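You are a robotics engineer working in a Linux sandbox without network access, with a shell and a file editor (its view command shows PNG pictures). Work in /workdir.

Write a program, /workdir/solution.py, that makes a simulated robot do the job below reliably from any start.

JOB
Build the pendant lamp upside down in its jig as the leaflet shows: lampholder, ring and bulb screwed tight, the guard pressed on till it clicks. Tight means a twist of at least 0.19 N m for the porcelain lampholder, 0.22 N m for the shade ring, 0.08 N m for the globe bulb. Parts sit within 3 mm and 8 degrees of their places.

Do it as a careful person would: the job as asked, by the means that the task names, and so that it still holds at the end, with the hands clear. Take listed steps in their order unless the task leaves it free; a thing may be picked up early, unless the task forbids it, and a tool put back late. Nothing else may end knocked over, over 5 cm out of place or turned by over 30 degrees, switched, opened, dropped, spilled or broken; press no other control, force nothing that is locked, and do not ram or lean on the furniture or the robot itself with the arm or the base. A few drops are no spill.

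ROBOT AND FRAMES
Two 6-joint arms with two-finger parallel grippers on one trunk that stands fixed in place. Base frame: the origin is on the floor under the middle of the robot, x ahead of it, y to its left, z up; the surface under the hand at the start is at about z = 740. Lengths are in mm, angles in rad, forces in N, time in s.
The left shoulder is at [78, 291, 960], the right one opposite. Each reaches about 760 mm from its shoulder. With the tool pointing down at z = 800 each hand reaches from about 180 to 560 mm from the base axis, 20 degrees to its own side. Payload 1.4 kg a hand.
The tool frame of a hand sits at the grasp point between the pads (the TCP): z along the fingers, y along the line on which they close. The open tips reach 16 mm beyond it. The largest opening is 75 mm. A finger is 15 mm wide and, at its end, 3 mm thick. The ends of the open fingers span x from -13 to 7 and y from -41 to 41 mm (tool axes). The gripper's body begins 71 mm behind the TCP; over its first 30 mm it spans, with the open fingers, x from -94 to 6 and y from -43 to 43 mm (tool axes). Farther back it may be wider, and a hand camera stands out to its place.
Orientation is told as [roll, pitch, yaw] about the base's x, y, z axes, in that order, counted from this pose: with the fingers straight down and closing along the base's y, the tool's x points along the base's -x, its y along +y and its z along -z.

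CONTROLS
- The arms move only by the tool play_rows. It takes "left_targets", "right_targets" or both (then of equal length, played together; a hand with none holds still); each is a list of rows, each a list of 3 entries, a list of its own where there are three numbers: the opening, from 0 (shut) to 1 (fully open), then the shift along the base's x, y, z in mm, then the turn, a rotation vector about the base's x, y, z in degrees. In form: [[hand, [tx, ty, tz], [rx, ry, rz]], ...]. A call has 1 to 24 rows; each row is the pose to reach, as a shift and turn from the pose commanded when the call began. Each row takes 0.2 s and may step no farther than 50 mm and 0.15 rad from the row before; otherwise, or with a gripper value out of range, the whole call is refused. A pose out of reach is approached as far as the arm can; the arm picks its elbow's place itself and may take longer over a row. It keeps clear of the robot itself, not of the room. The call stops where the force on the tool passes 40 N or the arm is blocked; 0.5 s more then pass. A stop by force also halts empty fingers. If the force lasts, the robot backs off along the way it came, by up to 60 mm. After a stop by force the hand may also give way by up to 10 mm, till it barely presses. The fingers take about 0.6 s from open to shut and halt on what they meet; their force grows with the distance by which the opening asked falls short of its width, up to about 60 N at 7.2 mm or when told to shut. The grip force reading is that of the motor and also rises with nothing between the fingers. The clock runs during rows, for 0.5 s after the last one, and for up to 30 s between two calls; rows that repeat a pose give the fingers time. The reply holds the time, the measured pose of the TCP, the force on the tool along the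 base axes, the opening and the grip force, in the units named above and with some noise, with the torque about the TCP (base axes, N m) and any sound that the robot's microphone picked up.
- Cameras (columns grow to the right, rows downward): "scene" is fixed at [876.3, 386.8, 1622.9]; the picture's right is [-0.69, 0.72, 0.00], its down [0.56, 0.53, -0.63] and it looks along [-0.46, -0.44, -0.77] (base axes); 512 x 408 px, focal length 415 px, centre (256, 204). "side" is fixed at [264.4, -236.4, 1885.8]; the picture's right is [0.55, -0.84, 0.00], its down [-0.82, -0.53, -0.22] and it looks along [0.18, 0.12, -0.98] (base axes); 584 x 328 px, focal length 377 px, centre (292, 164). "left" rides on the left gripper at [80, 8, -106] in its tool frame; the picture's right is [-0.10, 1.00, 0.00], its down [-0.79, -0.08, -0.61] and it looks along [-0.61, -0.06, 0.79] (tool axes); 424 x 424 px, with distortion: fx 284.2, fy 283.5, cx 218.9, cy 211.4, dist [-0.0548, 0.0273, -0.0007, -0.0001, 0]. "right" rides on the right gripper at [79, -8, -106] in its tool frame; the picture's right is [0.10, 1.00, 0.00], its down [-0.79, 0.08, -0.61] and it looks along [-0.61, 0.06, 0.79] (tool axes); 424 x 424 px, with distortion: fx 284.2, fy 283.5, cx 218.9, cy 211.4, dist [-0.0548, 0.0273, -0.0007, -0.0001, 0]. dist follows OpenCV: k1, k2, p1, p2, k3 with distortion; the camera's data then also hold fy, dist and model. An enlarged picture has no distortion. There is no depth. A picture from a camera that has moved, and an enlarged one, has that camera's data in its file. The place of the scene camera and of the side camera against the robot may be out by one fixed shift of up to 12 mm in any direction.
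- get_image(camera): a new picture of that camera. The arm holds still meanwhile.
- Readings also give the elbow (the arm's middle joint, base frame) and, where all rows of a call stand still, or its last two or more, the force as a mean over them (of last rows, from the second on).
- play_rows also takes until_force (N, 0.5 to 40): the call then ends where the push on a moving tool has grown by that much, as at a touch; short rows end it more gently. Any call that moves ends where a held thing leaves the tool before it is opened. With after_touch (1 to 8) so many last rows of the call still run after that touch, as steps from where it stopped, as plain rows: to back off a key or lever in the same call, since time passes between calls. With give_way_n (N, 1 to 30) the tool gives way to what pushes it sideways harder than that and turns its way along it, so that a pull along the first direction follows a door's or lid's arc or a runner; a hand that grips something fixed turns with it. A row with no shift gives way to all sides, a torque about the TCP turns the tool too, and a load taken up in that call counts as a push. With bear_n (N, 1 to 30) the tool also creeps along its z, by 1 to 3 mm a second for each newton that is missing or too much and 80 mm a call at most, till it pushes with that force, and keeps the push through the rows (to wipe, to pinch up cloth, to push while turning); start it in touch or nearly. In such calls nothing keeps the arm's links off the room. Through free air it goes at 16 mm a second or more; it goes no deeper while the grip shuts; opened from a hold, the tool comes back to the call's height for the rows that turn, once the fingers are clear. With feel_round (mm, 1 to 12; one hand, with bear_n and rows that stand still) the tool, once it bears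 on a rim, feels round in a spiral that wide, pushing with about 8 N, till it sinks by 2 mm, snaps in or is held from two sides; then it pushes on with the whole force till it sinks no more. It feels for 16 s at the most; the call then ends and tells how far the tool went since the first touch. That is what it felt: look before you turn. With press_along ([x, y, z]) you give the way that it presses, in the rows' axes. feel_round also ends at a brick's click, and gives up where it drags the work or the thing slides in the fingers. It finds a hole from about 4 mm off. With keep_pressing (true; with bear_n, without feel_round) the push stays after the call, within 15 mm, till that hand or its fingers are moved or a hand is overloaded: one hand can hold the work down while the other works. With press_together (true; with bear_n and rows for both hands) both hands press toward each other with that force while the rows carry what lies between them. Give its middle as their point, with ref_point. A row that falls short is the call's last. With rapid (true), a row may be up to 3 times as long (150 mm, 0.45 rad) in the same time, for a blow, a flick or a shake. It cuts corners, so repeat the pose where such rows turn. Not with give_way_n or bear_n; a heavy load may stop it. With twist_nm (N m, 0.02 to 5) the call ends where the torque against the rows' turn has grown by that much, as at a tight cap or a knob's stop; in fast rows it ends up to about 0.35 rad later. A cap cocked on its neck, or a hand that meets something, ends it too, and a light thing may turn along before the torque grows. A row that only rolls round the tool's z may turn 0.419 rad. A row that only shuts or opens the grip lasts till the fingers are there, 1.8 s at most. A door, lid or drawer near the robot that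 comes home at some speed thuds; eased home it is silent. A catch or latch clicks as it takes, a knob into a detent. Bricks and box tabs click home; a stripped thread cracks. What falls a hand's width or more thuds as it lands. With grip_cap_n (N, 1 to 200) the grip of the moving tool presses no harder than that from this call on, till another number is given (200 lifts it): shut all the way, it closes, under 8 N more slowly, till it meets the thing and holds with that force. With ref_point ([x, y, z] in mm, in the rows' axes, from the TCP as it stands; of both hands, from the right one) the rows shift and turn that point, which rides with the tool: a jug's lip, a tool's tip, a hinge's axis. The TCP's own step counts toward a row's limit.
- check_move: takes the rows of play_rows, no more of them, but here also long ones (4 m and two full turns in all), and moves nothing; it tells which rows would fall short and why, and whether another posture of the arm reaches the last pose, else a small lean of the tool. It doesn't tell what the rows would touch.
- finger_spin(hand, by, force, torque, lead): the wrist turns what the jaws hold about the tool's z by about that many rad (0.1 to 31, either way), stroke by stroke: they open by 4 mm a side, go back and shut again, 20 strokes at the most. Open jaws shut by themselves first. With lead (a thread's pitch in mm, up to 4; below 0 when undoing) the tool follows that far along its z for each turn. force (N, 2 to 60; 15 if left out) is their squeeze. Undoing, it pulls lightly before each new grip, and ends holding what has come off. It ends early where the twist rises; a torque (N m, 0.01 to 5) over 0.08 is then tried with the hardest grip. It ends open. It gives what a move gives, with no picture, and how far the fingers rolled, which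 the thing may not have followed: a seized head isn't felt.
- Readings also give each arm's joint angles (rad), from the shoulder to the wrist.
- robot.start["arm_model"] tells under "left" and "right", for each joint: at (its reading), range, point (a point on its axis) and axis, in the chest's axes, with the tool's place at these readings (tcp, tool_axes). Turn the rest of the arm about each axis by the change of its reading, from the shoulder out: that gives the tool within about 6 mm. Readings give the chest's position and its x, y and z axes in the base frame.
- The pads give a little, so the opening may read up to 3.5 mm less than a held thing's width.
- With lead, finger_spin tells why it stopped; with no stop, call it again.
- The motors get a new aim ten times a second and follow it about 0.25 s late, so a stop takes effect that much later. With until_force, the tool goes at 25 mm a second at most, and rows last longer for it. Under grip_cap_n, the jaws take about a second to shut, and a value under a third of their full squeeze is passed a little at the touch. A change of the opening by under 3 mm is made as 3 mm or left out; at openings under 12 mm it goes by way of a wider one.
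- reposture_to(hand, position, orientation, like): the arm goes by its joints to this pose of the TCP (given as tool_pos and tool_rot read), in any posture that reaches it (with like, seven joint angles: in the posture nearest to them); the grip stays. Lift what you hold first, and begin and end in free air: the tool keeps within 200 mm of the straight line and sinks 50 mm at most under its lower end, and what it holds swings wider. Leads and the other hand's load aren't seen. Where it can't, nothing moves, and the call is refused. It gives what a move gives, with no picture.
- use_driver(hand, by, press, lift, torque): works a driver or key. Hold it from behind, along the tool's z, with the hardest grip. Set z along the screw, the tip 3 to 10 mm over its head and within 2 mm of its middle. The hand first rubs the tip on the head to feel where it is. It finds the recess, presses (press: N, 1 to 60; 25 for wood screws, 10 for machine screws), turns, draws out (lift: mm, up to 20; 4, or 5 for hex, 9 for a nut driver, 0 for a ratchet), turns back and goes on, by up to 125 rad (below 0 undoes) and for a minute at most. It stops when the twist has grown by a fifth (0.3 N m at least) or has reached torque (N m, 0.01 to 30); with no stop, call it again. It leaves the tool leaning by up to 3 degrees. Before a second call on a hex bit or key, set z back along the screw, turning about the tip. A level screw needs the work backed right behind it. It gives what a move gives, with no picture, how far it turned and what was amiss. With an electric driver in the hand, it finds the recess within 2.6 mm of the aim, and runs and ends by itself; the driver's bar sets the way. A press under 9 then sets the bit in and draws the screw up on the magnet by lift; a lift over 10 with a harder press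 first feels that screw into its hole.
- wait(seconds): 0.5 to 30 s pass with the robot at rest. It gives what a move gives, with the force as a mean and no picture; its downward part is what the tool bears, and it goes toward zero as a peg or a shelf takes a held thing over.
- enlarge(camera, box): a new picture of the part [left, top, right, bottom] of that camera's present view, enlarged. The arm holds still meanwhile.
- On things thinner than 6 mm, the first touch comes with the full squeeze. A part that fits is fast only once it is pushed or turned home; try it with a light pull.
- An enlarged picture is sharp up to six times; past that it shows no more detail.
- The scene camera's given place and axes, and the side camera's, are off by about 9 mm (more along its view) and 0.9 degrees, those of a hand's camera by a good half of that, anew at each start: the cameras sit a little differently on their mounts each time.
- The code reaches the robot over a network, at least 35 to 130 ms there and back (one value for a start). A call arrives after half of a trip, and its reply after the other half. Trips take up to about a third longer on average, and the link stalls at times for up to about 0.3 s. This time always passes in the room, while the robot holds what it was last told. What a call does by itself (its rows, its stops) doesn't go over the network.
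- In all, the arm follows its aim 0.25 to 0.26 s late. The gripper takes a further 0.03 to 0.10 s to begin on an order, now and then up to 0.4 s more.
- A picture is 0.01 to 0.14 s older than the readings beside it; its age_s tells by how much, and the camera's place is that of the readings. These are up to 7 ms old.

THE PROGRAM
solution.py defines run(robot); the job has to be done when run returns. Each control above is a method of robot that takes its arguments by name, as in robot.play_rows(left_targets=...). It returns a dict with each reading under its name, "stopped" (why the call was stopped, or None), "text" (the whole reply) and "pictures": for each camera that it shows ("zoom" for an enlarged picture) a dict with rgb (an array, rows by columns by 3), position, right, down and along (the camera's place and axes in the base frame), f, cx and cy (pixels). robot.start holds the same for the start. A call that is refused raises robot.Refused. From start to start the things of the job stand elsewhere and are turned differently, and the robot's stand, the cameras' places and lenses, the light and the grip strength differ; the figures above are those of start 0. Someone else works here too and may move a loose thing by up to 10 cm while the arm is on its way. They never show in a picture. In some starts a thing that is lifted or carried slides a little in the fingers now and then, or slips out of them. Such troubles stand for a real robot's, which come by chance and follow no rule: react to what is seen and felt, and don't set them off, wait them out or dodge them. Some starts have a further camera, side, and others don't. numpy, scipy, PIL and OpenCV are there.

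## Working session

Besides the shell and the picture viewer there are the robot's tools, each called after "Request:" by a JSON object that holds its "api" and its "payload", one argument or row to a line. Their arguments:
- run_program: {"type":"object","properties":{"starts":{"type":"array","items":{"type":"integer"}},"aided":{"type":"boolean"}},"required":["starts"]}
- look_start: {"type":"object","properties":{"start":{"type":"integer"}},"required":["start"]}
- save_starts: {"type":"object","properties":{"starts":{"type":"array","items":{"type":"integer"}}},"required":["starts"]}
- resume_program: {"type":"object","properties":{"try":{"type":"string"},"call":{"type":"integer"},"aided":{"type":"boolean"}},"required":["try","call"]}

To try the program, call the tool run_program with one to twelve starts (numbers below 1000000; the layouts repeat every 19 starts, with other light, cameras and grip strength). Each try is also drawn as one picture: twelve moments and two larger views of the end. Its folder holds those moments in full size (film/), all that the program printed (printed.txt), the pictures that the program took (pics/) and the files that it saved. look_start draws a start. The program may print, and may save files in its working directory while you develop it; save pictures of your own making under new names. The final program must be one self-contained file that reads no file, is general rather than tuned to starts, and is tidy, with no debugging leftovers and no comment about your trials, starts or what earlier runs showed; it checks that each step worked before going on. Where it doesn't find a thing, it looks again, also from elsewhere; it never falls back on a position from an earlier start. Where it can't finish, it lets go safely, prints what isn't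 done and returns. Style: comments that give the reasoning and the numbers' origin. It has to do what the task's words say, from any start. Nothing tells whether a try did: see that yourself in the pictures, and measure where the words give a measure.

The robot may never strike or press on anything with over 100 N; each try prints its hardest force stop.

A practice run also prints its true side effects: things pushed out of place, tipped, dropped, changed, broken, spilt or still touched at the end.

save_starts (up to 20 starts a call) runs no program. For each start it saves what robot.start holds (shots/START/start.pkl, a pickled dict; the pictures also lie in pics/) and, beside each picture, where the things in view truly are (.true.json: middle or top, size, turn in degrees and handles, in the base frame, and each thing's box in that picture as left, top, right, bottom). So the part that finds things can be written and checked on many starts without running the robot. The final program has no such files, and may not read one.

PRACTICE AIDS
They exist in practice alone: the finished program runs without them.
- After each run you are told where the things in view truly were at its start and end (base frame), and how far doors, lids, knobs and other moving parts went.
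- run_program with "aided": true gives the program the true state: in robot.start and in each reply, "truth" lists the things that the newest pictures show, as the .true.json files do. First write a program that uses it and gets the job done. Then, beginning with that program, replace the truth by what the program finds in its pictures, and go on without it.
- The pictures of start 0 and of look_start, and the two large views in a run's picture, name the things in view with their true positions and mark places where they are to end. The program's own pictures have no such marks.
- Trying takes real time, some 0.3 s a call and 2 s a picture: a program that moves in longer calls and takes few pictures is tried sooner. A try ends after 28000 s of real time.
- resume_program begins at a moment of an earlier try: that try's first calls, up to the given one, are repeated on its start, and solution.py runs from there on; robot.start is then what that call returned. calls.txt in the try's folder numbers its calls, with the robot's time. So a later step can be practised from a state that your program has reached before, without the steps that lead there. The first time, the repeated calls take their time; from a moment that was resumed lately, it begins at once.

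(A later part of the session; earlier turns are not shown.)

```bash
cd /workdir && cat src/70*.py
```

```text
# ---------------------------------------------------------------------------
# Handling: which hand takes a part how, and by way of where
# ---------------------------------------------------------------------------

# A part is taken at a height along its axis, across its middle or by its wall at some
# radius, with a point (tool x, z) of the pads; a second point, nearer the tips, is for
# cramped places. The fingers may be pitched from its axis, which gives reach. The pitches
# are listed with the handiest first; the large ones are for a part that lies. A part's
# first grip is the one to fit it with. The second takes its thin end, to move it at all.
Grip = namedtuple("Grip", "height radius pads width force pitches")
ASLANT = (90, 115, 135, -90, -115, -135)
GRIPS = {
    "cup": (Grip(42, 0, ((-1, 2), (0, 10)), 54, 45, (20, 30, 10, 40, 50, 60, 75, -15, -35, -60, *ASLANT)),
            Grip(8, 0, ((1, 9),), 23, 45, ASLANT)),
    "lampholder": (Grip(42, 0, ((0, 4), (0, 12)), 40, 30, (20, 30, 10, 40, 50, 60, 68, -15, -35, -60, *ASLANT)),
                   Grip(5, 0, ((1, 10),), 34, 40, ASLANT)),
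    "gasket": (Grip(4, 24.4, ((3, 13),), 7, 10, (10, 0, 18, 30, 40, 50, -20, -40)),),
    "shade": (Grip(66, 99, ((-1, 4),), 4, 60, (20, 10, 30, 0, 40, 48, 56)),),
    "ring": (Grip(9, 0, ((2, 11),), 55, 30, (10, 15, 0, 20, 30, 40, 50, -20, -45, 70, 90)),
             Grip(9, 24.4, ((2, 11),), 7, 30, (0, 20, 40, -20))),
    "bulb": (Grip(62.5, 0, ((-1, 4), (0, 11)), 47, 15, (25, 35, 15, 45, 55, 70, -30, -55, -75, *ASLANT)),
             Grip(12, 0, ((1, 10),), 26, 25, (60, -60, *ASLANT))),
    "guard": (Grip(56, 0, ((1, 9),), 25, 60, (30, 20, 40, 10, 0, 50, 60)),),
}
TURNS = np.arange(0, 360, 10)
HOVER = 70.0  # from this far off the camera sees a part whole, between the open fingers
LIFT = 35.0   # enough to draw a part out of the block
PLAY = 16.0   # how much wider than a part the fingers open

# Every way of holding a kind of part, as columns: the grip, the pitch, how handy it is
# (up to 1), the point that is gripped and the tool's pose, both in the part's frame.
Styles = namedtuple("Styles", "grip pitch ease point tool")
Hop = namedtuple("Hop", "arm style tool place")


@cache
def styles(kind):
    rows = []
    for g, grip in enumerate(GRIPS[kind]):
        for (k, (x, z)), (n, pitch) in product(enumerate(grip.pads), enumerate(grip.pitches)):
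            for side in sorted({-grip.radius, grip.radius}):
                tool = Pose([0, side, grip.height], rot_y(-pitch * RAD) @ DOWN)
                rows.append((grip, pitch, 0.4 ** g * 0.8 ** k * 0.96 ** n, tool.p, tool.out([-x, 0, -z]), tool.R))
    grips, *columns = zip(*rows)
    pitch, ease, point, p, R = map(np.array, columns)
    return Styles(grips, pitch, ease, point, Pose(p, R))


def backed_off(tool, by):
    """Fingers come and go half way between straight up and along themselves."""
    return tool.shifted(unit(UP - tool.axis) * by)


def cost_of(scores):
    """What a move costs: 1 at best, and as much as two moves at a score of an eighth."""
    return np.where(scores > 0, 1 - np.log2(np.maximum(scores, 1e-9)) / 3, np.inf)


def turns_of(pose, every=False):
    """The turns of a part about its axis that may serve: any if it stands; if it lies, first
    of all those that leave its y about level, as the fingers close along that."""
    x, y, z = pose.axis
    level = Pose(pose.p, rot_z(np.arctan2(y, x)) @ rot_y(np.arccos(np.clip(z, -1, 1))))
    return level.spun(TURNS if every or abs(z) > 0.9 else [0, -20, 20, 180, 160, 200])


class Handler(Scout):
    def __init__(self, robot):
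        super().__init__(robot)
        self.built = []    # the parts that are in place
        self.shunned = {}  # for each kind of part, the extra cost of the grips tried so far

    def loose(self, *kinds):
        return [thing for thing in self.things if thing.kind in kinds and thing not in self.built]

    def rate(self, arm, tools, opening, rise=LIFT):
        """How well (up to 1; 0 is not at all) the open hand gets to each tool pose, and has
        the reach to lift a part from it. It is best with the jaws level."""
        way = [tools, backed_off(tools, 20), backed_off(tools, HOVER), tools.shifted(UP * rise)]
        q = np.array([arm.solve(tool) for tool in way])
        score = np.minimum(arm.leeway(q).min(0) - 0.03, 0.3) / 0.3
        for step, margin in enumerate((0, 1, 8)):
            ok = score > 0
            gap = self.clearance(arm, q[step, ok], np.broadcast_to(opening, ok.shape)[ok], floor_weight=5)
            score[ok] = np.minimum(score[ok], (gap - margin) / 5)
        return np.maximum(score, 0) * (1 - np.abs(tools.R[..., 2, 1]))

    def ratings(self, arm, thing, turns, holds, opening, rise=LIFT, span=0):
        """The tool poses and their scores, by a thing's turn and by hold (the tool's pose in
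        the thing's frame). With a span the hand must also be able to turn the thing
        clockwise by so many degrees."""
        thing.pose, kept = turns[0], thing.pose
        tools = turns[:, None] * holds
        scores = self.rate(arm, tools, opening, rise)
        thing.pose = kept
        return tools, np.min([np.roll(scores, k, 0) for k in range(span // 10 + 1)], 0)

    def options(self, thing, pose, rise=LIFT, span=0, every=False, skew=0):
        """For each arm and style, the score and tool pose of its best turn."""
        style = styles(thing.kind)
        holds, openings = style.tool.turned(rot_x(skew * RAD), style.point), [grip.width + PLAY for grip in style.grip]
        tools, scores = zip(*(self.ratings(arm, thing, turns_of(pose, every), holds, openings, rise, span) for arm in self.arms))
        return np.max(scores, 1) * style.ease, tools[0][np.argmax(scores, 1), np.arange(len(style.ease))]

    def picks(self, thing):
        """The options for picking a part up. As a last resort the jaws come at it skew, which
        gives reach; it swings into line as they shut."""
        scores, tools = self.options(thing, thing.pose, every=True)
        for skew in (-15, 15, -28, 28):
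            more, others = self.options(thing, thing.pose, every=True, skew=skew)
            better = more / abs(skew) > scores
            scores[better], tools.p[better], tools.R[better] = more[better] / abs(skew), others.p[better], others.R[better]
        return scores, tools

    def stages(self, thing, avoid=()):
        """Poses in which a part may be put down on the table, clear of all things and 160 mm
        or more from the points to avoid. Those near it or near the jig come up most often."""
        spots = MAP[::5, ::5].reshape(-1, 3)
        spots = spots[(self.table.distance(spots) < -10) & (np.min([arm.range_of(spots) for arm in self.arms], 0) < 680)]
        for point in avoid:
            spots = spots[norm((spots - point)[:, :2], axis=1) > 160 + thing.size / 2]
        leans = [0] * (thing.kind != "bulb")
        if thing.kind in LEANS and (thing.pose.axis[2] < 0.95 or not leans):
            leans += [next(lean for lean in LEANS[thing.kind] if lean)] * 3
        order = np.argsort(self.detour(thing, spots) + self.chance.exponential(600, len(spots)))
        poses = (resting(thing.kind, spots[i], lean, self.chance.uniform(0, 360)) for i in order for lean in leans)
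        poses = (pose for pose in poses if self.gap(pose.out(thing.bulk.skin), [thing]).min() > 12)
        return list(islice(poses, 50 * len(leans)))

    def detour(self, thing, spots):
        return norm(spots - thing.middle, axis=-1) + norm(spots - self.jig.middle, axis=-1)

    def next_hop(self, thing, goal, avoid=()):
        """The first move of the cheapest way for a part to where a goal (scores by arm and
        style) is met, or None. Its place is None for the goal itself; with points to avoid,
        it is always a place on the table."""
        here, tools = self.picks(thing)
        shunned = self.shunned.setdefault(thing.kind, np.zeros(here.shape))
        cost, place = cost_of(here * goal) + shunned + (np.inf if avoid else 0), None
        poses = self.stages(thing, avoid) if cost.min() > 2.5 and here.any() else []
        if poses:
            scores = np.array([self.options(thing, pose)[0] for pose in poses])
            remaining = cost_of((scores * goal).max((1, 2)))
            between = cost_of(np.array([(scores * own).max((1, 2)) for own in scores]))
            for _ in range(2):
                remaining = np.minimum(remaining, (between + remaining).min(1))
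            remaining += self.detour(thing, np.array([pose.p for pose in poses])) / 1000
            costs = cost_of(here * scores) + shunned + remaining[:, None, None]
            best = costs.min((1, 2)).argmin()
            if costs.min() < cost.min():
                cost, place = costs[best], poses[best]
        if np.isinf(cost.min()):
            return None
        a, style = np.unravel_index(cost.argmin(), cost.shape)
        debug("hop", thing.kind, self.arms[a].name, GRIPS[thing.kind].index(styles(thing.kind).grip[style]), styles(thing.kind).pitch[style], f"pick {here[a, style]:.2f} cost {cost.min():.2f}", place and (place.p.round(), place.axis))
        return Hop(self.arms[a], style, tools[a, style], place)

    def refit(self, arm, thing, within=12):
        """Look at a resting thing from where the arm is, and note its pose. Returns the support."""
        view = arm.look(thing.middle, thing.size + within)
        fit = self.best_fit(view, thing, [thing.pose], within, lean=1.5, depth=1.5, by_colour=False)
        if fit.support > GOOD:
            thing.pose = fit.pose
        return fit.support

    def check_hold(self, arm):
        """See how the held part sits in the fingers; it may have slid or swung there."""
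        thing, tool = arm.held, arm.tool
        view = arm.look(thing.middle, thing.size + 8)
        fit = (self.fit(view, thing, [thing.pose], 6, lean=5, depth=2, by_colour=False)
               or self.fit(view, thing, thing.pose.tilts((7, 14, 23, 33), tool.p), 14, lean=6, depth=5, by_colour=False))
        if not fit:
            raise Unseen(f"the {thing.kind} isn't in the fingers as it should be")
        debug("hold", thing.kind, (tool.inv() * fit.pose).out(arm.hold.into(np.zeros(3))), arm.hold.R.T @ (tool.inv() * fit.pose).axis / RAD)
        thing.pose, arm.hold = fit.pose, tool.inv() * fit.pose
        return view

    def reach_for(self, arm, thing, tool):
        """Bring the open fingers round a part, with the tool at about this pose."""
        self.go(arm, arm.solve(backed_off(tool, HOVER)))
        # From near, less of the part shows; that look mainly tells that it is still there.
        for heights, least in (((30,), GOOD), ((18, 8, 0), GOOD / 2)):
            middle, axis = thing.middle, thing.pose.axis
            if self.refit(arm, thing) < least:
                raise Setback(f"the {thing.kind} isn't where it was")
            tool = tool.turned(swing(axis, thing.pose.axis), middle).shifted(thing.middle - middle)
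            if any(arm.glide(backed_off(tool, height), step=8) for height in heights):
                raise Setback(f"the fingers met something on their way to the {thing.kind}")

    def grip(self, arm, thing, expected, force):
        """Shut the fingers on a part. The pads give by up to 3.5 mm, and rubber a little more."""
        width = arm.set_jaws(0, force)
        debug("grip", thing.kind, width, arm.reads("finger_force"))
        if not max(expected - 5, 0.3) < width < expected + 4:
            raise Setback(f"the fingers closed to {width:.0f} mm on the {thing.kind}")
        return width

    def make(self, hop, thing):
        """Pick a part up as a hop says, and put it down again if the hop has a place."""
        arm, style = hop.arm, styles(thing.kind)
        self.shunned[thing.kind][self.arms.index(arm), hop.style] += 0.4  # should this go wrong, try another way
        grip = style.grip[hop.style]
        arm.opening = grip.width + PLAY
        self.reach_for(arm, thing, hop.tool)
        arm.gripped = self.grip(arm, thing, grip.width, grip.force)
        arm.held, arm.hold = thing, style.tool[hop.style].inv()
        if arm.glide(arm.tool.shifted(UP * LIFT), step=8):
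            raise Setback(f"the {thing.kind} can't be lifted")
        self.check_hold(arm)
        if hop.place:
            self.set_down(arm, hop.place)

    def held_ratings(self, arm, pose, rise=LIFT, span=0):
        tools, scores = self.ratings(arm, arm.held, turns_of(pose, True), arm.hold.inv(), arm.gripped + PLAY, rise, span)
        return tools[scores.argmax(), 0], scores.max()

    def bring(self, arm, pose, height, span=0):
        """Carry the held part to some height over a pose, turned as suits the arm best."""
        tool, score = self.held_ratings(arm, pose, height, span)
        debug("bring", score)
        if not score:
            raise Setback(f"the {arm.held.kind} has shifted too far in the fingers")
        self.go(arm, arm.solve(tool.shifted(UP * height)))

    def align(self, arm, pose, height, turn=0):
        """Set the held part's axis on that of a pose, some height above it, turning it
        clockwise by some degrees on the way."""
        held = arm.held.pose
        tool = arm.tool.turned(rot_z(-turn * RAD) @ swing(held.axis, pose.axis), held.p)
        return arm.glide(tool.shifted(pose.p + UP * height - held.p), step=6)

    def bear(self, arm, force):
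        arm.glide(arm.tool, rest=6, bear_n=force, press_along=[0, 0, -1])

    def let_go(self, arm):
        arm.held = None
        arm.set_jaws(arm.reads("width") + PLAY + 2)
        arm.glide(backed_off(arm.tool, HOVER), step=8)

    def set_down(self, arm, pose):
        self.bring(arm, pose, LIFT)
        with suppress(Unseen):  # then the touch will tell where it ends
            self.check_hold(arm)
        self.align(arm, pose, 4)
        self.bear(arm, 3)
        debug("set down", arm.held.pose.p - pose.p, arm.reads("contact_force"))
        self.shunned.pop(arm.held.kind, None)
        self.let_go(arm)

    def builder_options(self, thing, pose, rise, span, steepest):
        """As options, but for the builder with the first grip, and with its camera looking at
        the part from the side, so that it sees the part's foot and what lies under it."""
        scores, tools = self.options(thing, pose, rise, span)
        style = styles(thing.kind)
        scores *= [grip is style.grip[0] and 0 <= pitch <= steepest for grip, pitch in zip(style.grip, style.pitch)]
        scores[self.arms.index(self.helper)] = 0
        return scores, tools

    def put_aside(self, thing, avoid):
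        hop = self.next_hop(thing, 1, avoid)
        if hop:
            self.make(hop, thing)
        return hop

    def clear_way(self, thing, goal):
        """Put aside the nearest loose part without which a part could be fetched."""
        for other in sorted(self.loose(*GRIPS), key=lambda t: norm(t.middle - thing.middle))[1:]:
            self.things.remove(other)
            hop = self.next_hop(thing, goal)
            self.things.append(other)
            if hop and self.put_aside(other, [thing.middle, (hop.place or self.jig.pose).p]):
                return
        raise Setback(f"no hand can take the {thing.kind} where it has to go")

    def fetch(self, thing, goal):
        """Get a part into a hand, with a grip that meets a goal (as next_hop takes it)."""
        for _ in range(6):
            hop = self.next_hop(thing, goal)
            if hop is None:
                self.clear_way(thing, goal)
                continue
            self.make(hop, thing)
            if hop.place is None:
                return
        raise Setback(f"the {thing.kind} gets no nearer")

    def clear_hands(self):
        """After a setback: put down what is held, and get the fingers off the work."""
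        for arm in self.arms:
            if arm.held:
                with suppress(Setback):
                    arm.glide(arm.tool.shifted(UP * LIFT), step=8)
                    places = self.stages(arm.held)
                    costs = [cost_of(self.held_ratings(arm, place)[1]) + self.detour(arm.held, place.p) / 1000 for place in places]
                    self.set_down(arm, places[np.argmin(costs)])
            if not arm.opening:
                self.let_go(arm)
            elif self.clearance(arm, arm.q) < 10:
                arm.glide(backed_off(arm.tool, HOVER / 2), step=8)
```

```bash
cd /workdir && cat src/80*.py; cat tools/tap.py tools/off.py tools/build.sh exp/full.py tools/sum.sh tools/ed.py tools/top.py tools/recs.py
```

```text
# ---------------------------------------------------------------------------
# The job
# ---------------------------------------------------------------------------

# The leaflet's steps. The heights are those of a part's foot over the table: in the
# finished lamp, where it first meets what is under it, and where the fingers leave it.
# It is turned by up to turn degrees on its way down. steepest is the largest pitch of the
# fingers that still shows the foot; guide is what the part is aimed at.
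Step = namedtuple("Step", "kind seat entry release turn steepest guide")
STEPS = (
    Step("cup", 22, 42, 22, 70, 60, "jig"),
    Step("lampholder", 66, 82, 73, 20, 60, "cup"),
    Step("gasket", 87, 124, 123, 0, 30, "lampholder"),
    Step("shade", 95.5, 124, 95.5, 0, 30, "lampholder"),
    Step("gasket", 98, 124, 123, 0, 30, "lampholder"),
    Step("ring", 105.5, 124, 114, 0, 30, "lampholder"),
    Step("bulb", 100, 124, 111, 0, 55, "lampholder"),
    Step("guard", 162.5, 170.5, 166, 0, 50, "shade"),
)

# Pitch (mm), grip (N) and the twist to stop at (N m). That is nearly twice what the task
# asks, as the joints' friction blurs the reading by about 0.1 N m.
Thread = namedtuple("Thread", "pitch grip twist")
THREADS = {"lampholder": Thread(1.7, 60, 0.35), "ring": Thread(2.3, 60, 0.4), "bulb": Thread(3.6, 20, 0.2)}

# Where to aim (mm off the axis) after a part has landed on an edge.
AIMS = np.vstack([np.zeros((2, 3)), circle(2.5, 0, 5)[[0, 2, 4, 1, 3]]])


class Job(Handler):
    def __init__(self, robot):
        super().__init__(robot)
        self.built = []   # the parts that are in place
        self.axis = None  # the point on the table under the lamp

    def over_axis(self, height):
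        return Pose(self.axis + UP * height)

    def sight(self, guide):
        """How far off its known place the guide shows from where the builder is now. Aiming
        by that takes out what is left of the arm's errors in this posture."""
        known, top = guide.pose, UP * guide.shape.height
        self.refit(self.builder, guide, 6)
        shift, guide.pose = guide.pose.out(top) - known.out(top), known
        debug("sight", guide.kind, shift)
        return shift

    def loose(self, kind):
        return next((thing for thing in self.all_of(kind) if thing not in self.built), None)

    def target(self, step):
        """For planning: the pose to bring a part to, the height over it to start from and
        the angle to turn it by on its way down."""
        return self.over_axis(step.release + 2), step.entry - step.release + LIFT, step.turn

    def goal(self, thing, step):
        return self.builder_options(thing, *self.target(step), step.steepest)[0]

    def make_room(self, shade_step):
        """Put aside the parts that the shade, once on, would keep the hands from."""
        shade = Thing("shade to come", self.over_axis(shade_step.seat), SHAPES["shade"])
        for step in STEPS[STEPS.index(shade_step) + 1:]:
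            thing = self.loose(step.kind)
            if thing is None:
                continue
            picks = self.options(thing, thing.pose)
            self.things.append(shade)
            try:
                if self.options(thing, thing.pose)[0].max() > 0.5 * picks[0].max():
                    continue
                arm, tool, place = self.next_hop(thing, picks, self.goal(thing, step), aside=True)
            finally:
                self.things.remove(shade)
            self.pick_up(arm, thing, tool)
            self.set_down(arm, place)

    def put_on(self, thing, step):
        """Fetch a part, lower it into its place and leave it there."""
        arm, place, entry = self.builder, self.over_axis(step.release), step.entry - step.release
        self.fetch(thing, self.goal(thing, step))
        self.bring(arm, *self.target(step))
        self.check_hold(arm)
        guide = next(t for t in self.built + [self.jig] if t.kind == step.guide)
        arm.heard = ""
        for aim in AIMS:
            self.align(arm, place, entry + 24)
            aimed = place.shifted(self.sight(guide) + aim)
            self.align(arm, aimed, entry + 15)
            self.check_hold(arm)
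            if self.lower(arm, aimed, entry):
                break
            arm.glide(arm.tool.shifted(UP * (place.p[2] + entry + LIFT - thing.pose.p[2])), step=8)
            self.check_hold(arm)
            self.bring(arm, *self.target(step))
        else:
            raise Setback(f"the {step.kind} doesn't go into its place")
        if step.kind == "guard":
            self.press_home(arm)
        self.let_go(arm, opening_for(step.kind))

    def lower(self, arm, place, entry):
        """Lower the held part from 15 mm over its entry to a place. Whether it got there.

        Steps of about 7 mm are long enough to overcome the joints' friction, and short
        enough to press with no more than about 20 N if the part lands on an edge.
        """
        thing = arm.held
        if thing.kind == "cup":
            for height in (entry + 9, entry + 3):
                self.align(arm, place, height)
            # The hexagon fits once in 60 degrees.
            for _ in range(8):
                self.bear(arm, 5, turn=9)
                debug("state", arm, f"turn {thing.pose.p - place.p}")
                if thing.pose.p[2] < place.p[2] + entry / 2:
                    self.bear(arm, 8)
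                    break
        else:
            for height in np.linspace(entry + 15, 0, round((entry + 15) / 7) + 1)[1:]:
                # Turning keeps the holder's close-fitting spigot from sticking.
                self.align(arm, place, height, turn=10 * (thing.kind == "lampholder" and height < entry))
                debug("state", arm, f"h{height:.0f} {thing.pose.p - place.p}")
                if thing.pose.p[2] > place.p[2] + height + 4.5:
                    break
        with suppress(Setback):  # in its place much of it may be hidden
            self.check_hold(arm)
        debug("lowered", thing.pose.p - place.p, thing.pose.axis / RAD)
        return thing.pose.p[2] < place.p[2] + 4.5 and angle_between(thing.pose.axis, UP) < 8

    def press_home(self, arm):
        """Press the guard harder and harder till it clicks, which may take 25 N."""
        for force in (4, 10, 14, 18, 21, 24, 27, 30, 30):
            self.bear(arm, force)
            debug("state", arm, f"f{force}")
            if "snap" in arm.heard or "click" in arm.heard:
                return
        raise Setback("the guard doesn't click")

    def push_down(self, gasket, step):
        """A gasket may cling to the barrel. Two fingertips, 3 mm clear of the barrel on
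        either side, push it to 2 mm under its seat."""
        arm, opening = self.builder, 46
        gasket.pose = self.over_axis(step.seat)
        pitches = np.array([18, 12, 24, 6, 30, 38]) * RAD
        tools = gasket.pose.spun(TURNS)[:, None] * Pose(UP * 7, rot_y(-pitches) @ DOWN) * Pose([-6, 0, -16])
        scores = self.rate(arm, tools.shifted(UP * 5), opening, HOVER)
        tool = tools[np.unravel_index(cost_of(scores).argmin(), scores.shape)]
        arm.opening, top = opening, step.entry - step.seat + 16
        self.go(arm, arm.solve(tool.shifted(UP * (top + 10))))
        tool = tool.shifted(self.sight(self.all_of("lampholder")[0]))
        for height in np.linspace(top, -2, round(top / 7) + 1):
            stopped = arm.glide(tool.shifted(UP * height))
            debug("state", arm, f"push{height:.0f} {arm.tool.p - tool.p}")
            if stopped:
                break
        arm.glide(tool.shifted(UP * HOVER), step=8)

    def screw(self, thing, step):
        """Turn a part clockwise, stroke by stroke, till it is tight.

        The fingers stay pitched and swing round the lamp's axis, since the arm doesn't
        reach far enough to stand straight over it.
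        """
        arm, thread, seat = self.builder, THREADS[step.kind], self.over_axis(step.seat)
        for span in (120, 90, 60, 30):
            scores, tools = self.builder_options(thing, seat, 8, span, step.steepest)
            if scores.max() > 0.25:
                break
        if scores.max() <= 0:
            raise Setback(f"the hand can't turn the {step.kind}")
        tool = tools[np.unravel_index(cost_of(scores).argmin(), scores.shape)]
        arm.opening = opening_for(step.kind)
        self.go(arm, arm.solve(backed_off(tool, HOVER)))
        for height in (30, 18, 8):
            arm.glide(backed_off(tool, height), step=8)
        debug("screw", step.kind, span, scores.max(), angle_between(tool.axis, -UP))
        total, was_stopped = 0, False
        while total < 6 * 360:  # the longest thread takes three turns
            arm.glide(tool, step=8)
            self.grip(arm, thing, thread.grip)
            start, stopped = arm.tool, False
            # The stop comes 0.3 s late, so the rows are slow.
            for angles in np.array_split(np.full(round(span / 2.5), 2.5), np.ceil(span / 60)):
                angles = np.cumsum(angles)
                path = arm.tool.turned(rot_z(-angles * RAD), seat.p).shifted(np.outer(angles / 360, -UP * thread.pitch))
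                stopped = arm.play(arm.solve(path), twist_nm=thread.twist) or arm.reads("moment")[2] > thread.twist
                debug("state", arm, f"{-vector_of(arm.tool.R @ start.R.T)[2] / RAD:.0f}d")
                if stopped:
                    break
            turned = -vector_of(arm.tool.R @ start.R.T)[2] / RAD
            total += max(turned, 20)
            # One stop may be a knock or friction. It is tight if, taken afresh, it stops at once.
            if stopped and was_stopped and turned < 20:
                return self.let_go(arm, opening_for(step.kind))
            was_stopped = stopped
            arm.set_jaws(opening_for(step.kind))
            arm.play(arm.solve(tool.turned(rot_z(-np.linspace(turned, 0, int(abs(turned) / 6) + 2)[1:] * RAD), seat.p)))
        raise Setback(f"the {step.kind} doesn't get tight")

    def look_on_lamp(self, thing, heights):
        """Whether a part shows near the lamp's axis at one of some heights; notes its pose."""
        poses = [self.over_axis(height) for height in heights]
        view = self.builder.look(poses[0].out(UP * thing.shape.height / 2), thing.size + 12)
        fit = self.fit(view, thing, poses, 8, lean=4, depth=3)
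        if fit:
            thing.pose = fit.pose
        return fit or self.inspect(thing, poses, 12, [self.builder], tries=3)

    def is_within(self, thing, low, high, lean):
        """Whether a part stands on the lamp's axis between two heights. Beside the task's
        3 mm this allows 1 mm for the camera."""
        off = thing.pose.p - self.axis
        return norm(off[:2]) < 4 + lean / 4 and low - 4 < off[2] < high + 4 and angle_between(thing.pose.axis, UP) < lean

    def relocate(self, thing, step):
        """Find a part after a setback."""
        near = thing.middle
        if norm((near - self.axis)[:2]) < 40 and self.look_on_lamp(thing, (step.seat, step.release, step.entry)):
            return thing
        self.things.remove(thing)
        return self.find(step.kind, near)

    def complete(self, step):
        thing = self.loose(step.kind)
        for attempt in range(4):
            try:
                if thing not in self.things:
                    thing = self.find(step.kind)
                elif attempt:
                    thing = self.relocate(thing, step)
                if step.kind == "shade" and attempt < 3:
                    self.make_room(step)
                if step.kind in ("cup", "guard") or not self.is_within(thing, step.seat, step.release, 12):
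                    self.put_on(thing, step)
                    debug("checkpoint", self, f"{len(self.built)}_{attempt}_on")
                    if step.kind in THREADS and not (self.look_on_lamp(thing, (step.release - 2,))
                                                     and self.is_within(thing, step.seat, step.release, 12)):
                        raise Setback(f"the {step.kind} doesn't stand on its thread")
                if step.kind in THREADS:
                    self.screw(thing, step)
                if step.kind == "gasket":
                    self.push_down(thing, step)
                if not (self.look_on_lamp(thing, (step.seat,)) and self.is_within(thing, step.seat, step.seat, 6)):
                    raise Setback(f"the {step.kind} isn't on its seat")
                debug("SEATED", step.kind, thing.pose.p - self.axis - UP * step.seat, thing.pose.axis / RAD)
                thing.pose = self.over_axis(step.seat)
                self.built.append(thing)
                self.shunned.clear()
                debug("checkpoint", self, f"{len(self.built)}_built")
                return
            except Setback as setback:
                print(f"Setback: {setback}.")
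                debug("SETBACK", setback)
                self.clear_hands()
        raise Setback(f"the {step.kind} couldn't be fitted")

    def build(self):
        if self.axis is None:
            self.look_over()
            self.axis = self.jig.pose.p
            debug("checkpoint", self, "0_built")
        for step in STEPS[len(self.built):]:
            self.complete(step)

    def withdraw(self):
        for arm in self.arms:
            with suppress(Setback):
                self.park(arm)


def run(robot):
    job = Job(robot)
    try:
        job.build()
        print("The lamp is built.")
    except (Setback, robot.Refused) as trouble:
        print(f"Giving up: {trouble}. Not done:", ", ".join(step.kind for step in STEPS[len(job.built):]))
        job.clear_hands()
    job.withdraw()


# ---- development harness (not part of the final program) ----
import pickle, time
np.set_printoptions(precision=2, suppress=True, linewidth=200)
class Tap:
    def __init__(s, robot): s.r = robot; s.start = robot.start; s.Refused = robot.Refused; s.log = [("start", {}, robot.start)]; s.first = 0
    def __getattr__(s, name):
        if name.startswith('_'): raise AttributeError(name)
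        def call(**kw):
            r = getattr(s.r, name)(**kw); s.log.append((name, kw, r)); return r
        return call
    def save(s): pickle.dump(s.log, open('log.pkl', 'wb')); pickle.dump(FITS, open('fits.pkl', 'wb'))
LOG = []; FITS = []
COUNT = [0]
def note(*a):
    with open('dbg.txt', 'a') as f: print(*a, file=f)
def debug(what, *a):
    if what == 'fit':
        view, thing, fit = a[:3]; COUNT[0] += 1
        note(f'fit#{COUNT[0]}', view.arm.name, thing.kind, round(fit.support, 2), int(fit.count), *([] if fit.pose is None else [fit.pose.p, fit.pose.axis * 57.3]))
        im = np.clip(view.rgb[..., ::-1] * 1.2, 0, 255).astype(np.uint8).copy(); im[view.free == 0] = im[view.free == 0] * 0.7 + np.array([60, 0, 0])
        if fit.pose is not None:
            for u in view.project(outline(view, thing.shape, fit.pose, *a[3:4])[0]).round().astype(int):
                if 0 <= u[0] < im.shape[1] and 0 <= u[1] < im.shape[0]: im[u[1], u[0]] = (0, 255, 0)
        cv2.putText(im, f'{thing.kind} {fit.support:.2f}', (60, 16), 0, 0.5, (0, 255, 255), 1)
        cv2.imwrite(f'fit{COUNT[0]:03d}.jpg', im, [1, 92])
        if fit.pose is not None: FITS.append((COUNT[0], thing.kind, view.rgb.astype(np.uint8), view.f, view.centre, (view.camera.p, view.camera.R), view.free, (fit.pose.p, fit.pose.R), fit.support))
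    elif what == 'play':
        r = a[0].reply
        if r['stopped'] or r.get('heard'): note('   !', a[0].name, 'stopped:', r['stopped'], '| heard:', r.get('heard'), 'F', a[0].reads('contact_force'), 'M', a[0].reads('moment'), 'w', a[0].reads('width'))
    elif what == 'state': state(*a)
    elif what == 'checkpoint': checkpoint(*a)
    elif what == 'adjust':
        LOG.append(a[1].reshape(-1, 6))
    else: note(what, *a)
def report(job):
    for a in job.arms: note(a.name, 'dq', a.errors[:6] / RAD, 'B', a.errors[6:9], a.errors[9:11] / RAD, 'cam', a.errors[11:14], a.errors[14:] / RAD)
    for t in job.things[3:]: note(' ', t.kind, t.middle, t.pose.axis)
    if LOG: note('residual rms', np.sqrt((LOG[-1] ** 2).mean(0)), 'max', np.abs(LOG[-1]).max(0))
def checkpoint(job, name):
    robot = job.arms[0].robot
    for a in job.arms: a.robot = None
    views, job.overview = job.overview, []
    job.calls = len(robot.log) - 1 + robot.first
    state = pickle.dumps(job)
    job.overview = views
    for a in job.arms: a.robot = robot
    open(f'state_{name}.pkl', 'wb').write(state); note('CHECKPOINT', name, 'after call', len(robot.log) - 1 + getattr(robot, 'first', 0))
import sys as _sys, types as _types
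def register():
    m = _types.ModuleType('lamp'); m.__dict__.update(globals()); _sys.modules['lamp'] = m
    for v in list(globals().values()):
        if isinstance(v, type) and v.__module__ in ('<run_path>', '__main__', 'builtins') and v.__name__[0].isupper() and v.__name__ in ('Pose Turned Prism Group Thing View Arm Bench Scout Sighting Fit Handler Job Step Thread Grasp Grip Style Patch').split(): v.__module__ = 'lamp'
register()
def resume(robot, path, cls):
    job = pickle.load(open(path, 'rb')); job.__class__ = cls
    tap = Tap(robot); tap.first = getattr(job, 'calls', 0)
    job.__dict__.setdefault('shunned', {}); job.__dict__.setdefault('chance', np.random.default_rng(0))
    if not hasattr(job, 'table'): job.table = np.zeros((0, 3))
    for a in job.arms: a.__dict__.setdefault('heard', ''); a.__dict__.setdefault('gripped', 0)
    for a in job.arms: a.robot = tap; a.reply = robot.start if a.name + '_tool_pos' in robot.start else a.reply
    for t in job.things:
        if t.kind in SHAPES: t.shape, t.bulk = SHAPES[t.kind], BULK[t.kind]
    return job, tap
def state(arm, tag=''):
    r = arm.reply; n = arm.name
    note(tag, 't', r['t'], 'tool', arm.tool.p, 'part', arm.held.pose.p if arm.held else '', 'F', arm.reads('contact_force'), 'Fm', np.array(r.get(n + '_mean force', [])), 'M', arm.reads('moment'), 'w', arm.reads('width'), arm.reads('finger_force'), 'stop', r['stopped'] and r['stopped'][8:70], extra(r))
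def extra(r):
    keys = ('t:', 'left_', 'right_', 'chest', 'right joints', 'left joints', 'stopped')
    return ' | '.join(l for l in r['text'].split('\n') if l.strip() and not l.startswith(keys))[:400]
def snap(arm, point, radius, tag):
    v = arm.look(point, radius); COUNT[0] += 1
    im = np.clip(v.rgb[..., ::-1] * 1.2, 0, 255).astype(np.uint8).copy(); cv2.putText(im, tag, (60, 16), 0, 0.5, (0, 255, 255), 1)
    cv2.imwrite(f'fit{COUNT[0]:03d}.jpg', im, [1, 92]); note(f'snap#{COUNT[0]}', tag); return v
def guarded(f):
    import traceback
    def run(robot):
        box = []
        try: f(robot, box)
        except Exception: note(traceback.format_exc()[-1500:]); print('EXC')
        for t in box: t.save()
    return run
# offline: load a checkpoint without a robot
exec(open('/workdir/tools/dev.py').read())
QUIET=[True]
def debug(what,*a):
    if not QUIET[0] and what not in('fit','adjust','checkpoint','state','play'): print(what,*a)
register()
def load(path):
    job=pickle.load(open(path,'rb'))
    job.__dict__.setdefault('shunned', {}); job.__dict__.setdefault('chance', np.random.default_rng(0))
    for t in job.things:
        if t.kind in SHAPES: t.shape, t.bulk = SHAPES[t.kind], BULK[t.kind]
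    if not isinstance(job.table,Prism):
        feet = np.vstack([t.pose.out(circle(0.5 * t.shape.radius, 0, 8)) for t in job.things if t.kind in PATCHES])
        job.table = Prism(cv2.convexHull(feet[:, :2].astype(np.float32))[:, 0], 0, 2 * TABLE)
    return job
#!/bin/bash
# build.sh            -> final program;  build.sh exp.py -> program + harness + experiment
cd /workdir
if [ -n "$1" ]; then cat src/[0-9]*.py tools/tap.py "$@" > solution.py; else cat src/[0-9]*.py | grep -v '^ *debug(' > solution.py; fi
python3 -m py_compile solution.py
final_run = run
_init = Job.__init__
def _keep(self, robot): _init(self, robot); JOBS.append(self)
JOBS = []; Job.__init__ = _keep
@guarded
def run(robot, box):
    tap = Tap(robot); box.append(tap); np.set_printoptions(precision=1)
    try: final_run(tap)
    finally: report(JOBS[0])
#!/bin/bash
# short digest of runs: sum.sh 032
cd /workdir; for r in $(ls -d runs/$1* | sort -V); do echo "== $r: $(grep -c SEATED $r/dbg.txt) seated; hops $(grep -c '^hop' $r/dbg.txt)"; grep -h 'SETBACK\|Traceback\|Error\|^   !' $r/dbg.txt | grep -v 'torque grew.*heard: None\|stopped: None | heard: snap' | cut -c1-${2:-170} | uniq -c | head -${3:-12}; done
def sub(p,a,b):
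    s=open(p).read(); assert s.count(a)==1,(p,a[:60],s.count(a)); open(p,'w').write(s.replace(a,b))
def between(p,a,b,new):
    s=open(p).read(); assert s.count(a)==1,(p,a[:60],s.count(a)); i=s.index(a); j=s.index(b,i) if b else len(s); open(p,'w').write(s[:i]+new+s[j:])
# top view of a job
def top(job, extra=(), title=''):
    S=0.5; im=np.full((int(1000*S),int(1700*S),3),255,np.uint8)
    def P(p): return (int((850-p[1])*S), int((900-p[0])*S))
    if job.table is not None and hasattr(job.table,'corners'): cv2.polylines(im,[np.array([P(c) for c in job.table.corners])],True,(0,200,0))
    for t in job.things:
        s=t.shape
        if isinstance(s,Group): s=s.solids[0]
        pts=t.pose.out(s.corners if isinstance(s,Prism) else s.skin)
        cv2.polylines(im,[cv2.convexHull(np.array([P(p) for p in pts]))],True,(0,0,0))
        cv2.putText(im,t.kind[:5],P(t.middle),0,0.35,(200,0,0))
    for a in job.arms:
        for r in (500,600,700): cv2.circle(im,P(a.base),int(r*S),(200,200,255))
    for p in extra: cv2.circle(im,P(p),2,(0,0,255),-1)
    cv2.putText(im,title,(5,15),0,0.5,(0,0,255))
    return im
exec(open('/workdir/tools/off.py').read())
import re
class A: pass
def view_of(rec):
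    n,kind,rgb,f,centre,cam,free,pose,sup=rec
    a=A(); a.camera=lambda q:Pose(*cam)
    v=View({'rgb':rgb,'f':f,'cx':centre[0]+.5,'cy':centre[1]+.5},a,None); v.free=free
    return v,Pose(*pose)
def recs(run):
    try: return {r[0]:r for r in pickle.load(open(f'/workdir/runs/{run}/fits.pkl','rb'))}
    except Exception: return {}
RUNS=[r.split('/')[-1] for r in sorted(glob.glob('/workdir/runs/03[23]_*'))]
```

```bash
cd /workdir; grep -h '^push' runs/033_start14/dbg.txt | cut -c1-150 | head -24; echo; grep -h '^push' runs/033_start9/dbg.txt | cut -c1-150 | head -16; grep -n "def opening_for" -A3 src_v1/70_handling.py; grep -n '"gasket": Grip' src_v1/70_handling.py; cat tools/dev.py
```

```text
push53 [-0.2 -0.9 54.3] t 681.0 tool [ 482.1 -379.6  907. ] part  F [1.4 0.4 0.3] Fm [ 2.4 -0.1  1.6] M [-0.   0.1 -0.1] w 46.4 0.0 stop None 
push46 [-0.1  0.3 45.5] t 682.1 tool [ 482.2 -378.4  898.2] part  F [ 1.3 -0.6  1.1] Fm [ 1.3 -0.4  1.3] M [-0.  0.  0.] w 46.4 0.1 stop None 
push39 [ 0.9  0.3 38.9] t 683.2 tool [ 483.2 -378.3  891.5] part  F [1.4 0.2 0.5] Fm [ 1.5 -0.   1.6] M [-0. -0.  0.] w 46.4 0.0 stop None 
push32 [ 0.3  0.3 32.8] t 684.4 tool [ 482.6 -378.3  885.4] part  F [ 5.  -1.5  1.1] Fm [ 4.8 -1.1  1.3] M [0. 0. 0.] w 46.4 0.1 stop None 
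push26 [ 0.3  0.7 29.9] t 685.5 tool [ 482.6 -377.9  882.6] part  F [ 0.2 -0.4  8.2] Fm [-0.  -0.1  9.1] M [0.1 0.1 0. ] w 46.4 0.0 stop None 
push19 [-0.2  1.2 23. ] t 686.7 tool [ 482.1 -377.4  875.7] part  F [-0.7  0.3 17.6] Fm [-0.8  0.4 17.6] M [-0.1  0.1  0. ] w 46.4 0.5 stop None 
push12 [-1.5  1.5 17.4] t 687.8 tool [ 480.8 -377.1  870.1] part  F [-4.8  1.  27.2] Fm [-5.5  1.2 27.8] M [ 0.1  0.2 -0.1] w 46.4 0.4 stop None 
push5 [-0.6  1.7 22.4] t 688.9 tool [ 481.7 -377.   875.1] part  F [-4.2  1.5 14.6] Fm [] M [-0.   0.1 -0.1] w 46.4 0.1 stop in row 3 (right hand): th
push53 [-1.7 -0.9 53.1] t 774.8 tool [ 481.2 -377.2  905.1] part  F [ 2.2 -0.4  0.9] Fm [ 2.1 -0.2  1.4] M [-0.  0. -0.] w 46.4 0.2 stop None stops so
push46 [ 0.9  0.6 46.3] t 776.2 tool [ 483.8 -375.7  898.3] part  F [-1.  -0.4  1.4] Fm [ 0.2 -0.3  1.7] M [-0.  0.  0.] w 46.4 0.0 stop None stops so
push39 [-1.4  1.  38.3] t 777.5 tool [ 481.5 -375.3  890.3] part  F [ 1.5 -0.3  1.3] Fm [ 2.4 -0.6  1.2] M [-0.1  0.   0. ] w 46.4 0.2 stop None stops
push32 [ 1.9  0.4 33.6] t 778.8 tool [ 484.8 -375.9  885.7] part  F [-0.3 -0.3  0. ] Fm [-0.5 -0.2  1.8] M [0. 0. 0.] w 46.4 0.0 stop None stops so fa
push26 [ 0.3  0.3 24.9] t 780.2 tool [ 483.2 -376.   876.9] part  F [ 0.2 -0.5  1.6] Fm [ 0.3 -0.5  1.6] M [0. 0. 0.] w 46.4 0.0 stop None stops so fa
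push19 [-0.2 -0.5 18.2] t 781.5 tool [ 482.7 -376.8  870.2] part  F [0.3 0.1 0.3] Fm [-0.4  0.4  1.5] M [0.1 0.  0. ] w 46.4 0.0 stop None stops so fa
push12 [ 0.7 -0.2 12.6] t 782.9 tool [ 483.6 -376.5  864.7] part  F [ 0.4 -0.6  0.9] Fm [ 0.6 -0.   0.8] M [-0.  0.  0.] w 46.4 0.0 stop None stops so
push5 [-0.9 -0.2  4.1] t 784.2 tool [ 482.  -376.5  856.2] part  F [0.1 0.  2.1] Fm [0.3 0.2 1.8] M [-0.   0.1  0. ] w 46.4 0.1 stop None stops so far
push-2 [ 1.5 -0.3 -2.3] t 785.5 tool [ 484.4 -376.6  849.8] part  F [-0.8  0.4  1.2] Fm [-0.8  0.4  1.6] M [-0.  -0.  -0.1] w 46.4 0.1 stop None stops
push42 [-0.3  0.8 40.9] t 934.1 tool [ 482.6 -376.7  903.8] part  F [ 0.7 -0.3  0.7] Fm [ 1.1 -0.8  1.7] M [ 0.1 -0.   0.1] w 45.7 0.1 stop None stops
push35 [-0.1  0.3 33.2] t 935.4 tool [ 482.8 -377.2  896.2] part  F [ 3.7 -0.6  0.4] Fm [ 4.8 -1.2  0.5] M [0.1 0.  0. ] w 45.7 0.1 stop None stops so
push27 [-0.4  0.3 28.4] t 936.7 tool [ 482.5 -377.2  891.3] part  F [-0.6 -0.1  1.1] Fm [-0.5 -0.1  0.7] M [0. 0. 0.] w 45.7 0.1 stop None stops so fa
push20 [ 0.8 -0.5 20.5] t 938.0 tool [ 483.7 -378.   883.4] part  F [-7.2  2.   1.6] Fm [-2.9  0.6  2. ] M [-0. -0. -0.] w 45.7 0.1 stop None stops so
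push13 [ 0.3  1.1 14.8] t 939.4 tool [ 483.2 -376.4  877.7] part  F [2.  0.5 8.2] Fm [ 2.6 -0.3  7.5] M [0.1 0.  0.1] w 45.7 0.7 stop None stops so fa
push5 [-0.2  1.  12.1] t 940.7 tool [ 482.7 -376.5  875. ] part  F [-1.1  0.1 19.8] Fm [-1.4  0.2 20.2] M [0.2 0.2 0.1] w 45.7 0.7 stop None stops so 
push-2 [-2.9  0.5  3.8] t 942.2 tool [ 480.  -377.   866.7] part  F [-9.1  3.  31.5] Fm [-9.1  1.9 32.2] M [0.1 0.1 0.1] w 45.7 0.5 stop None stops so

push53 [-0.2  1.4 52.9] t 638.5 tool [ 560.2 -275.7  905.2] part  F [-5.4 -0.7 -1.2] Fm [-4.1 -0.4 -0.2] M [ 0.1 -0.   0. ] w 46.0 0.0 stop None 
push46 [-0.2 -0.3 45.8] t 639.7 tool [ 560.2 -277.4  898.1] part  F [2.8 0.3 0. ] Fm [1.8 0.3 2. ] M [ 0.  0. -0.] w 46.0 0.1 stop None 
push39 [-0.4 -0.4 37.9] t 640.9 tool [ 560.  -277.5  890.2] part  F [ 5.3 -0.4  0.4] Fm [7.8 0.3 1. ] M [-0.   0.1  0. ] w 46.0 0.1 stop None 
push32 [ 1.  -0.8 34.7] t 642.1 tool [ 561.3 -277.9  887.1] part  F [-0.3  0.6  0.8] Fm [-0.1  0.3  2. ] M [0. 0. 0.] w 46.0 0.1 stop None 
push26 [-0.6 -0.4 23.4] t 643.3 tool [ 559.8 -277.5  875.7] part  F [2.5 0.4 0.9] Fm [2.5 0.3 1.1] M [-0.  0. -0.] w 46.0 0.0 stop None 
push19 [ 0.9  0.2 19.4] t 644.5 tool [ 561.3 -277.   871.8] part  F [-6.3  0.5  0.1] Fm [-3.1 -0.1 -0.6] M [ 0. -0. -0.] w 46.0 0.0 stop None 
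push12 [-0.5  0.6 11.5] t 645.7 tool [ 559.9 -276.5  863.8] part  F [-2.5  0.   0.8] Fm [-2.4 -0.1  0.2] M [ 0. -0.  0.] w 46.0 0.1 stop None 
push5 [ 0.8 -0.4  4.8] t 646.9 tool [ 561.1 -277.5  857.1] part  F [-6.6 -1.  -0.9] Fm [-4.3 -0.2  0.5] M [-0. -0. -0.] w 46.0 0.0 stop None 
push-2 [-0.5  0.5 -1.2] t 648.0 tool [ 559.9 -276.6  851.1] part  F [1.  0.5 1.1] Fm [1.4 0.1 1.1] M [ 0.  0. -0.] w 46.0 0.1 stop None 
push42 [ 0.3  0.9 43.9] t 793.9 tool [ 561.2 -275.8  907.1] part  F [1.3 0.2 1.1] Fm [ 1.3 -0.5  1.6] M [-0.  0.  0.] w 46.4 0.1 stop None 
push35 [-0.3 -0.3 34.8] t 795.3 tool [ 560.6 -277.   897.9] part  F [0.1 0.  0.8] Fm [ 0.8 -0.1  1.5] M [-0.  0. -0.] w 46.4 0.1 stop None 
push27 [-0.2  0.5 27.2] t 796.8 tool [ 560.7 -276.2  890.3] part  F [ 1.  -0.1  2.1] Fm [ 0.1 -0.1  1.4] M [-0.  0. -0.] w 46.4 0.2 stop None 
push20 [ 1.1 -0.3 19.8] t 798.2 tool [ 562.  -277.1  882.9] part  F [-4.6 -1.5 -0.2] Fm [-0.4  0.1 -0.3] M [-0. -0.  0.] w 46.4 0.0 stop None 
push13 [-0.7  0.7 13.1] t 799.7 tool [ 560.2 -276.1  876.2] part  F [ 2.5 -0.4  1.3] Fm [-0.3 -0.3  0.9] M [ 0.   0.1 -0. ] w 46.4 0.0 stop None 
push5 [-0.2 -0.3  4.7] t 801.0 tool [ 560.7 -277.1  867.9] part  F [-2.6  0.3  0.1] Fm [-1.2 -0.2  0.3] M [-0.   0.1  0. ] w 46.4 0.2 stop None 
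push-2 [-0.9 -0.6 -2. ] t 802.4 tool [ 560.  -277.3  861.1] part  F [6.  0.8 2.8] Fm [5.7 0.3 3.1] M [ 0.   0.1 -0. ] w 46.4 0.1 stop None 
34:def opening_for(kind):
35-    return GRIPS[kind].width + 16
36-
37-
14:    "gasket": Grip(5, 24.4, ((3, 13),), 7, 10, (10, 0, 18, 30, 45)),
import sys,pickle,time,glob
sys.path.insert(0,'/workdir/tools')
from mont import mont
for _f in sorted(glob.glob('/workdir/src/[0-8]*.py')): exec(compile(open(_f).read(),_f,'exec'))
exec(open('/workdir/tools/tap.py').read())
np.set_printoptions(precision=2,suppress=True,linewidth=200)
def draw(view,solid,pose,others=(),im=None,col=(0,255,0),z=1):
    if im is None:
        im=np.clip(view.rgb[...,::-1]*1.25,0,255).astype(np.uint8).copy()
        im[view.free==0]=im[view.free==0]*0.7+np.array([60,0,0])
        im=cv2.resize(im,None,fx=z,fy=z,interpolation=cv2.INTER_CUBIC)
    if solid is None: return im
    P=outline(view,solid,pose,others)[0]
    for u in (view.project(P)+0.5)*z-0.5:
        x,y=int(round(u[0])),int(round(u[1]))
        if 0<=x<im.shape[1] and 0<=y<im.shape[0]: im[y:y+2-(z==1),x:x+2-(z==1)]=col
    return im
class Replay:
    """serves recorded pictures to Arm.look"""
    def __init__(s,path): s.log=pickle.load(open(path,'rb')); s.start=s.log[0][2]
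    def enlarge(s,**kw): return s.cur
def logged_views(path,errors=None):
    r=Replay(path); arms={n:Arm(r,n) for n in('left','right')}; V=[]
    for n in arms:
        if errors: arms[n].errors=errors[n]
    for name,kw,rep in r.log[1:]:
        if name=='enlarge' and kw['camera'] in arms: r.cur=rep; V.append(arms[kw['camera']].look())
        else:
            for a in arms.values():
                if a.name+'_tool_pos' in rep: a.reply=rep
    return arms,V

class Rerun:
    """plays a Tap log back in order"""
    Refused=RuntimeError
    def __init__(s,path): s.log=pickle.load(open(path,'rb')); s.start=s.log[0][2]; s.i=0
    def __getattr__(s,name):
        if name.startswith('_'): raise AttributeError(name)
        def call(**kw):
            s.i+=1
            if s.i>=len(s.log): raise StopIteration
            n,k,r=s.log[s.i]; assert n==name,(s.i,n,name); return r
        return call
```

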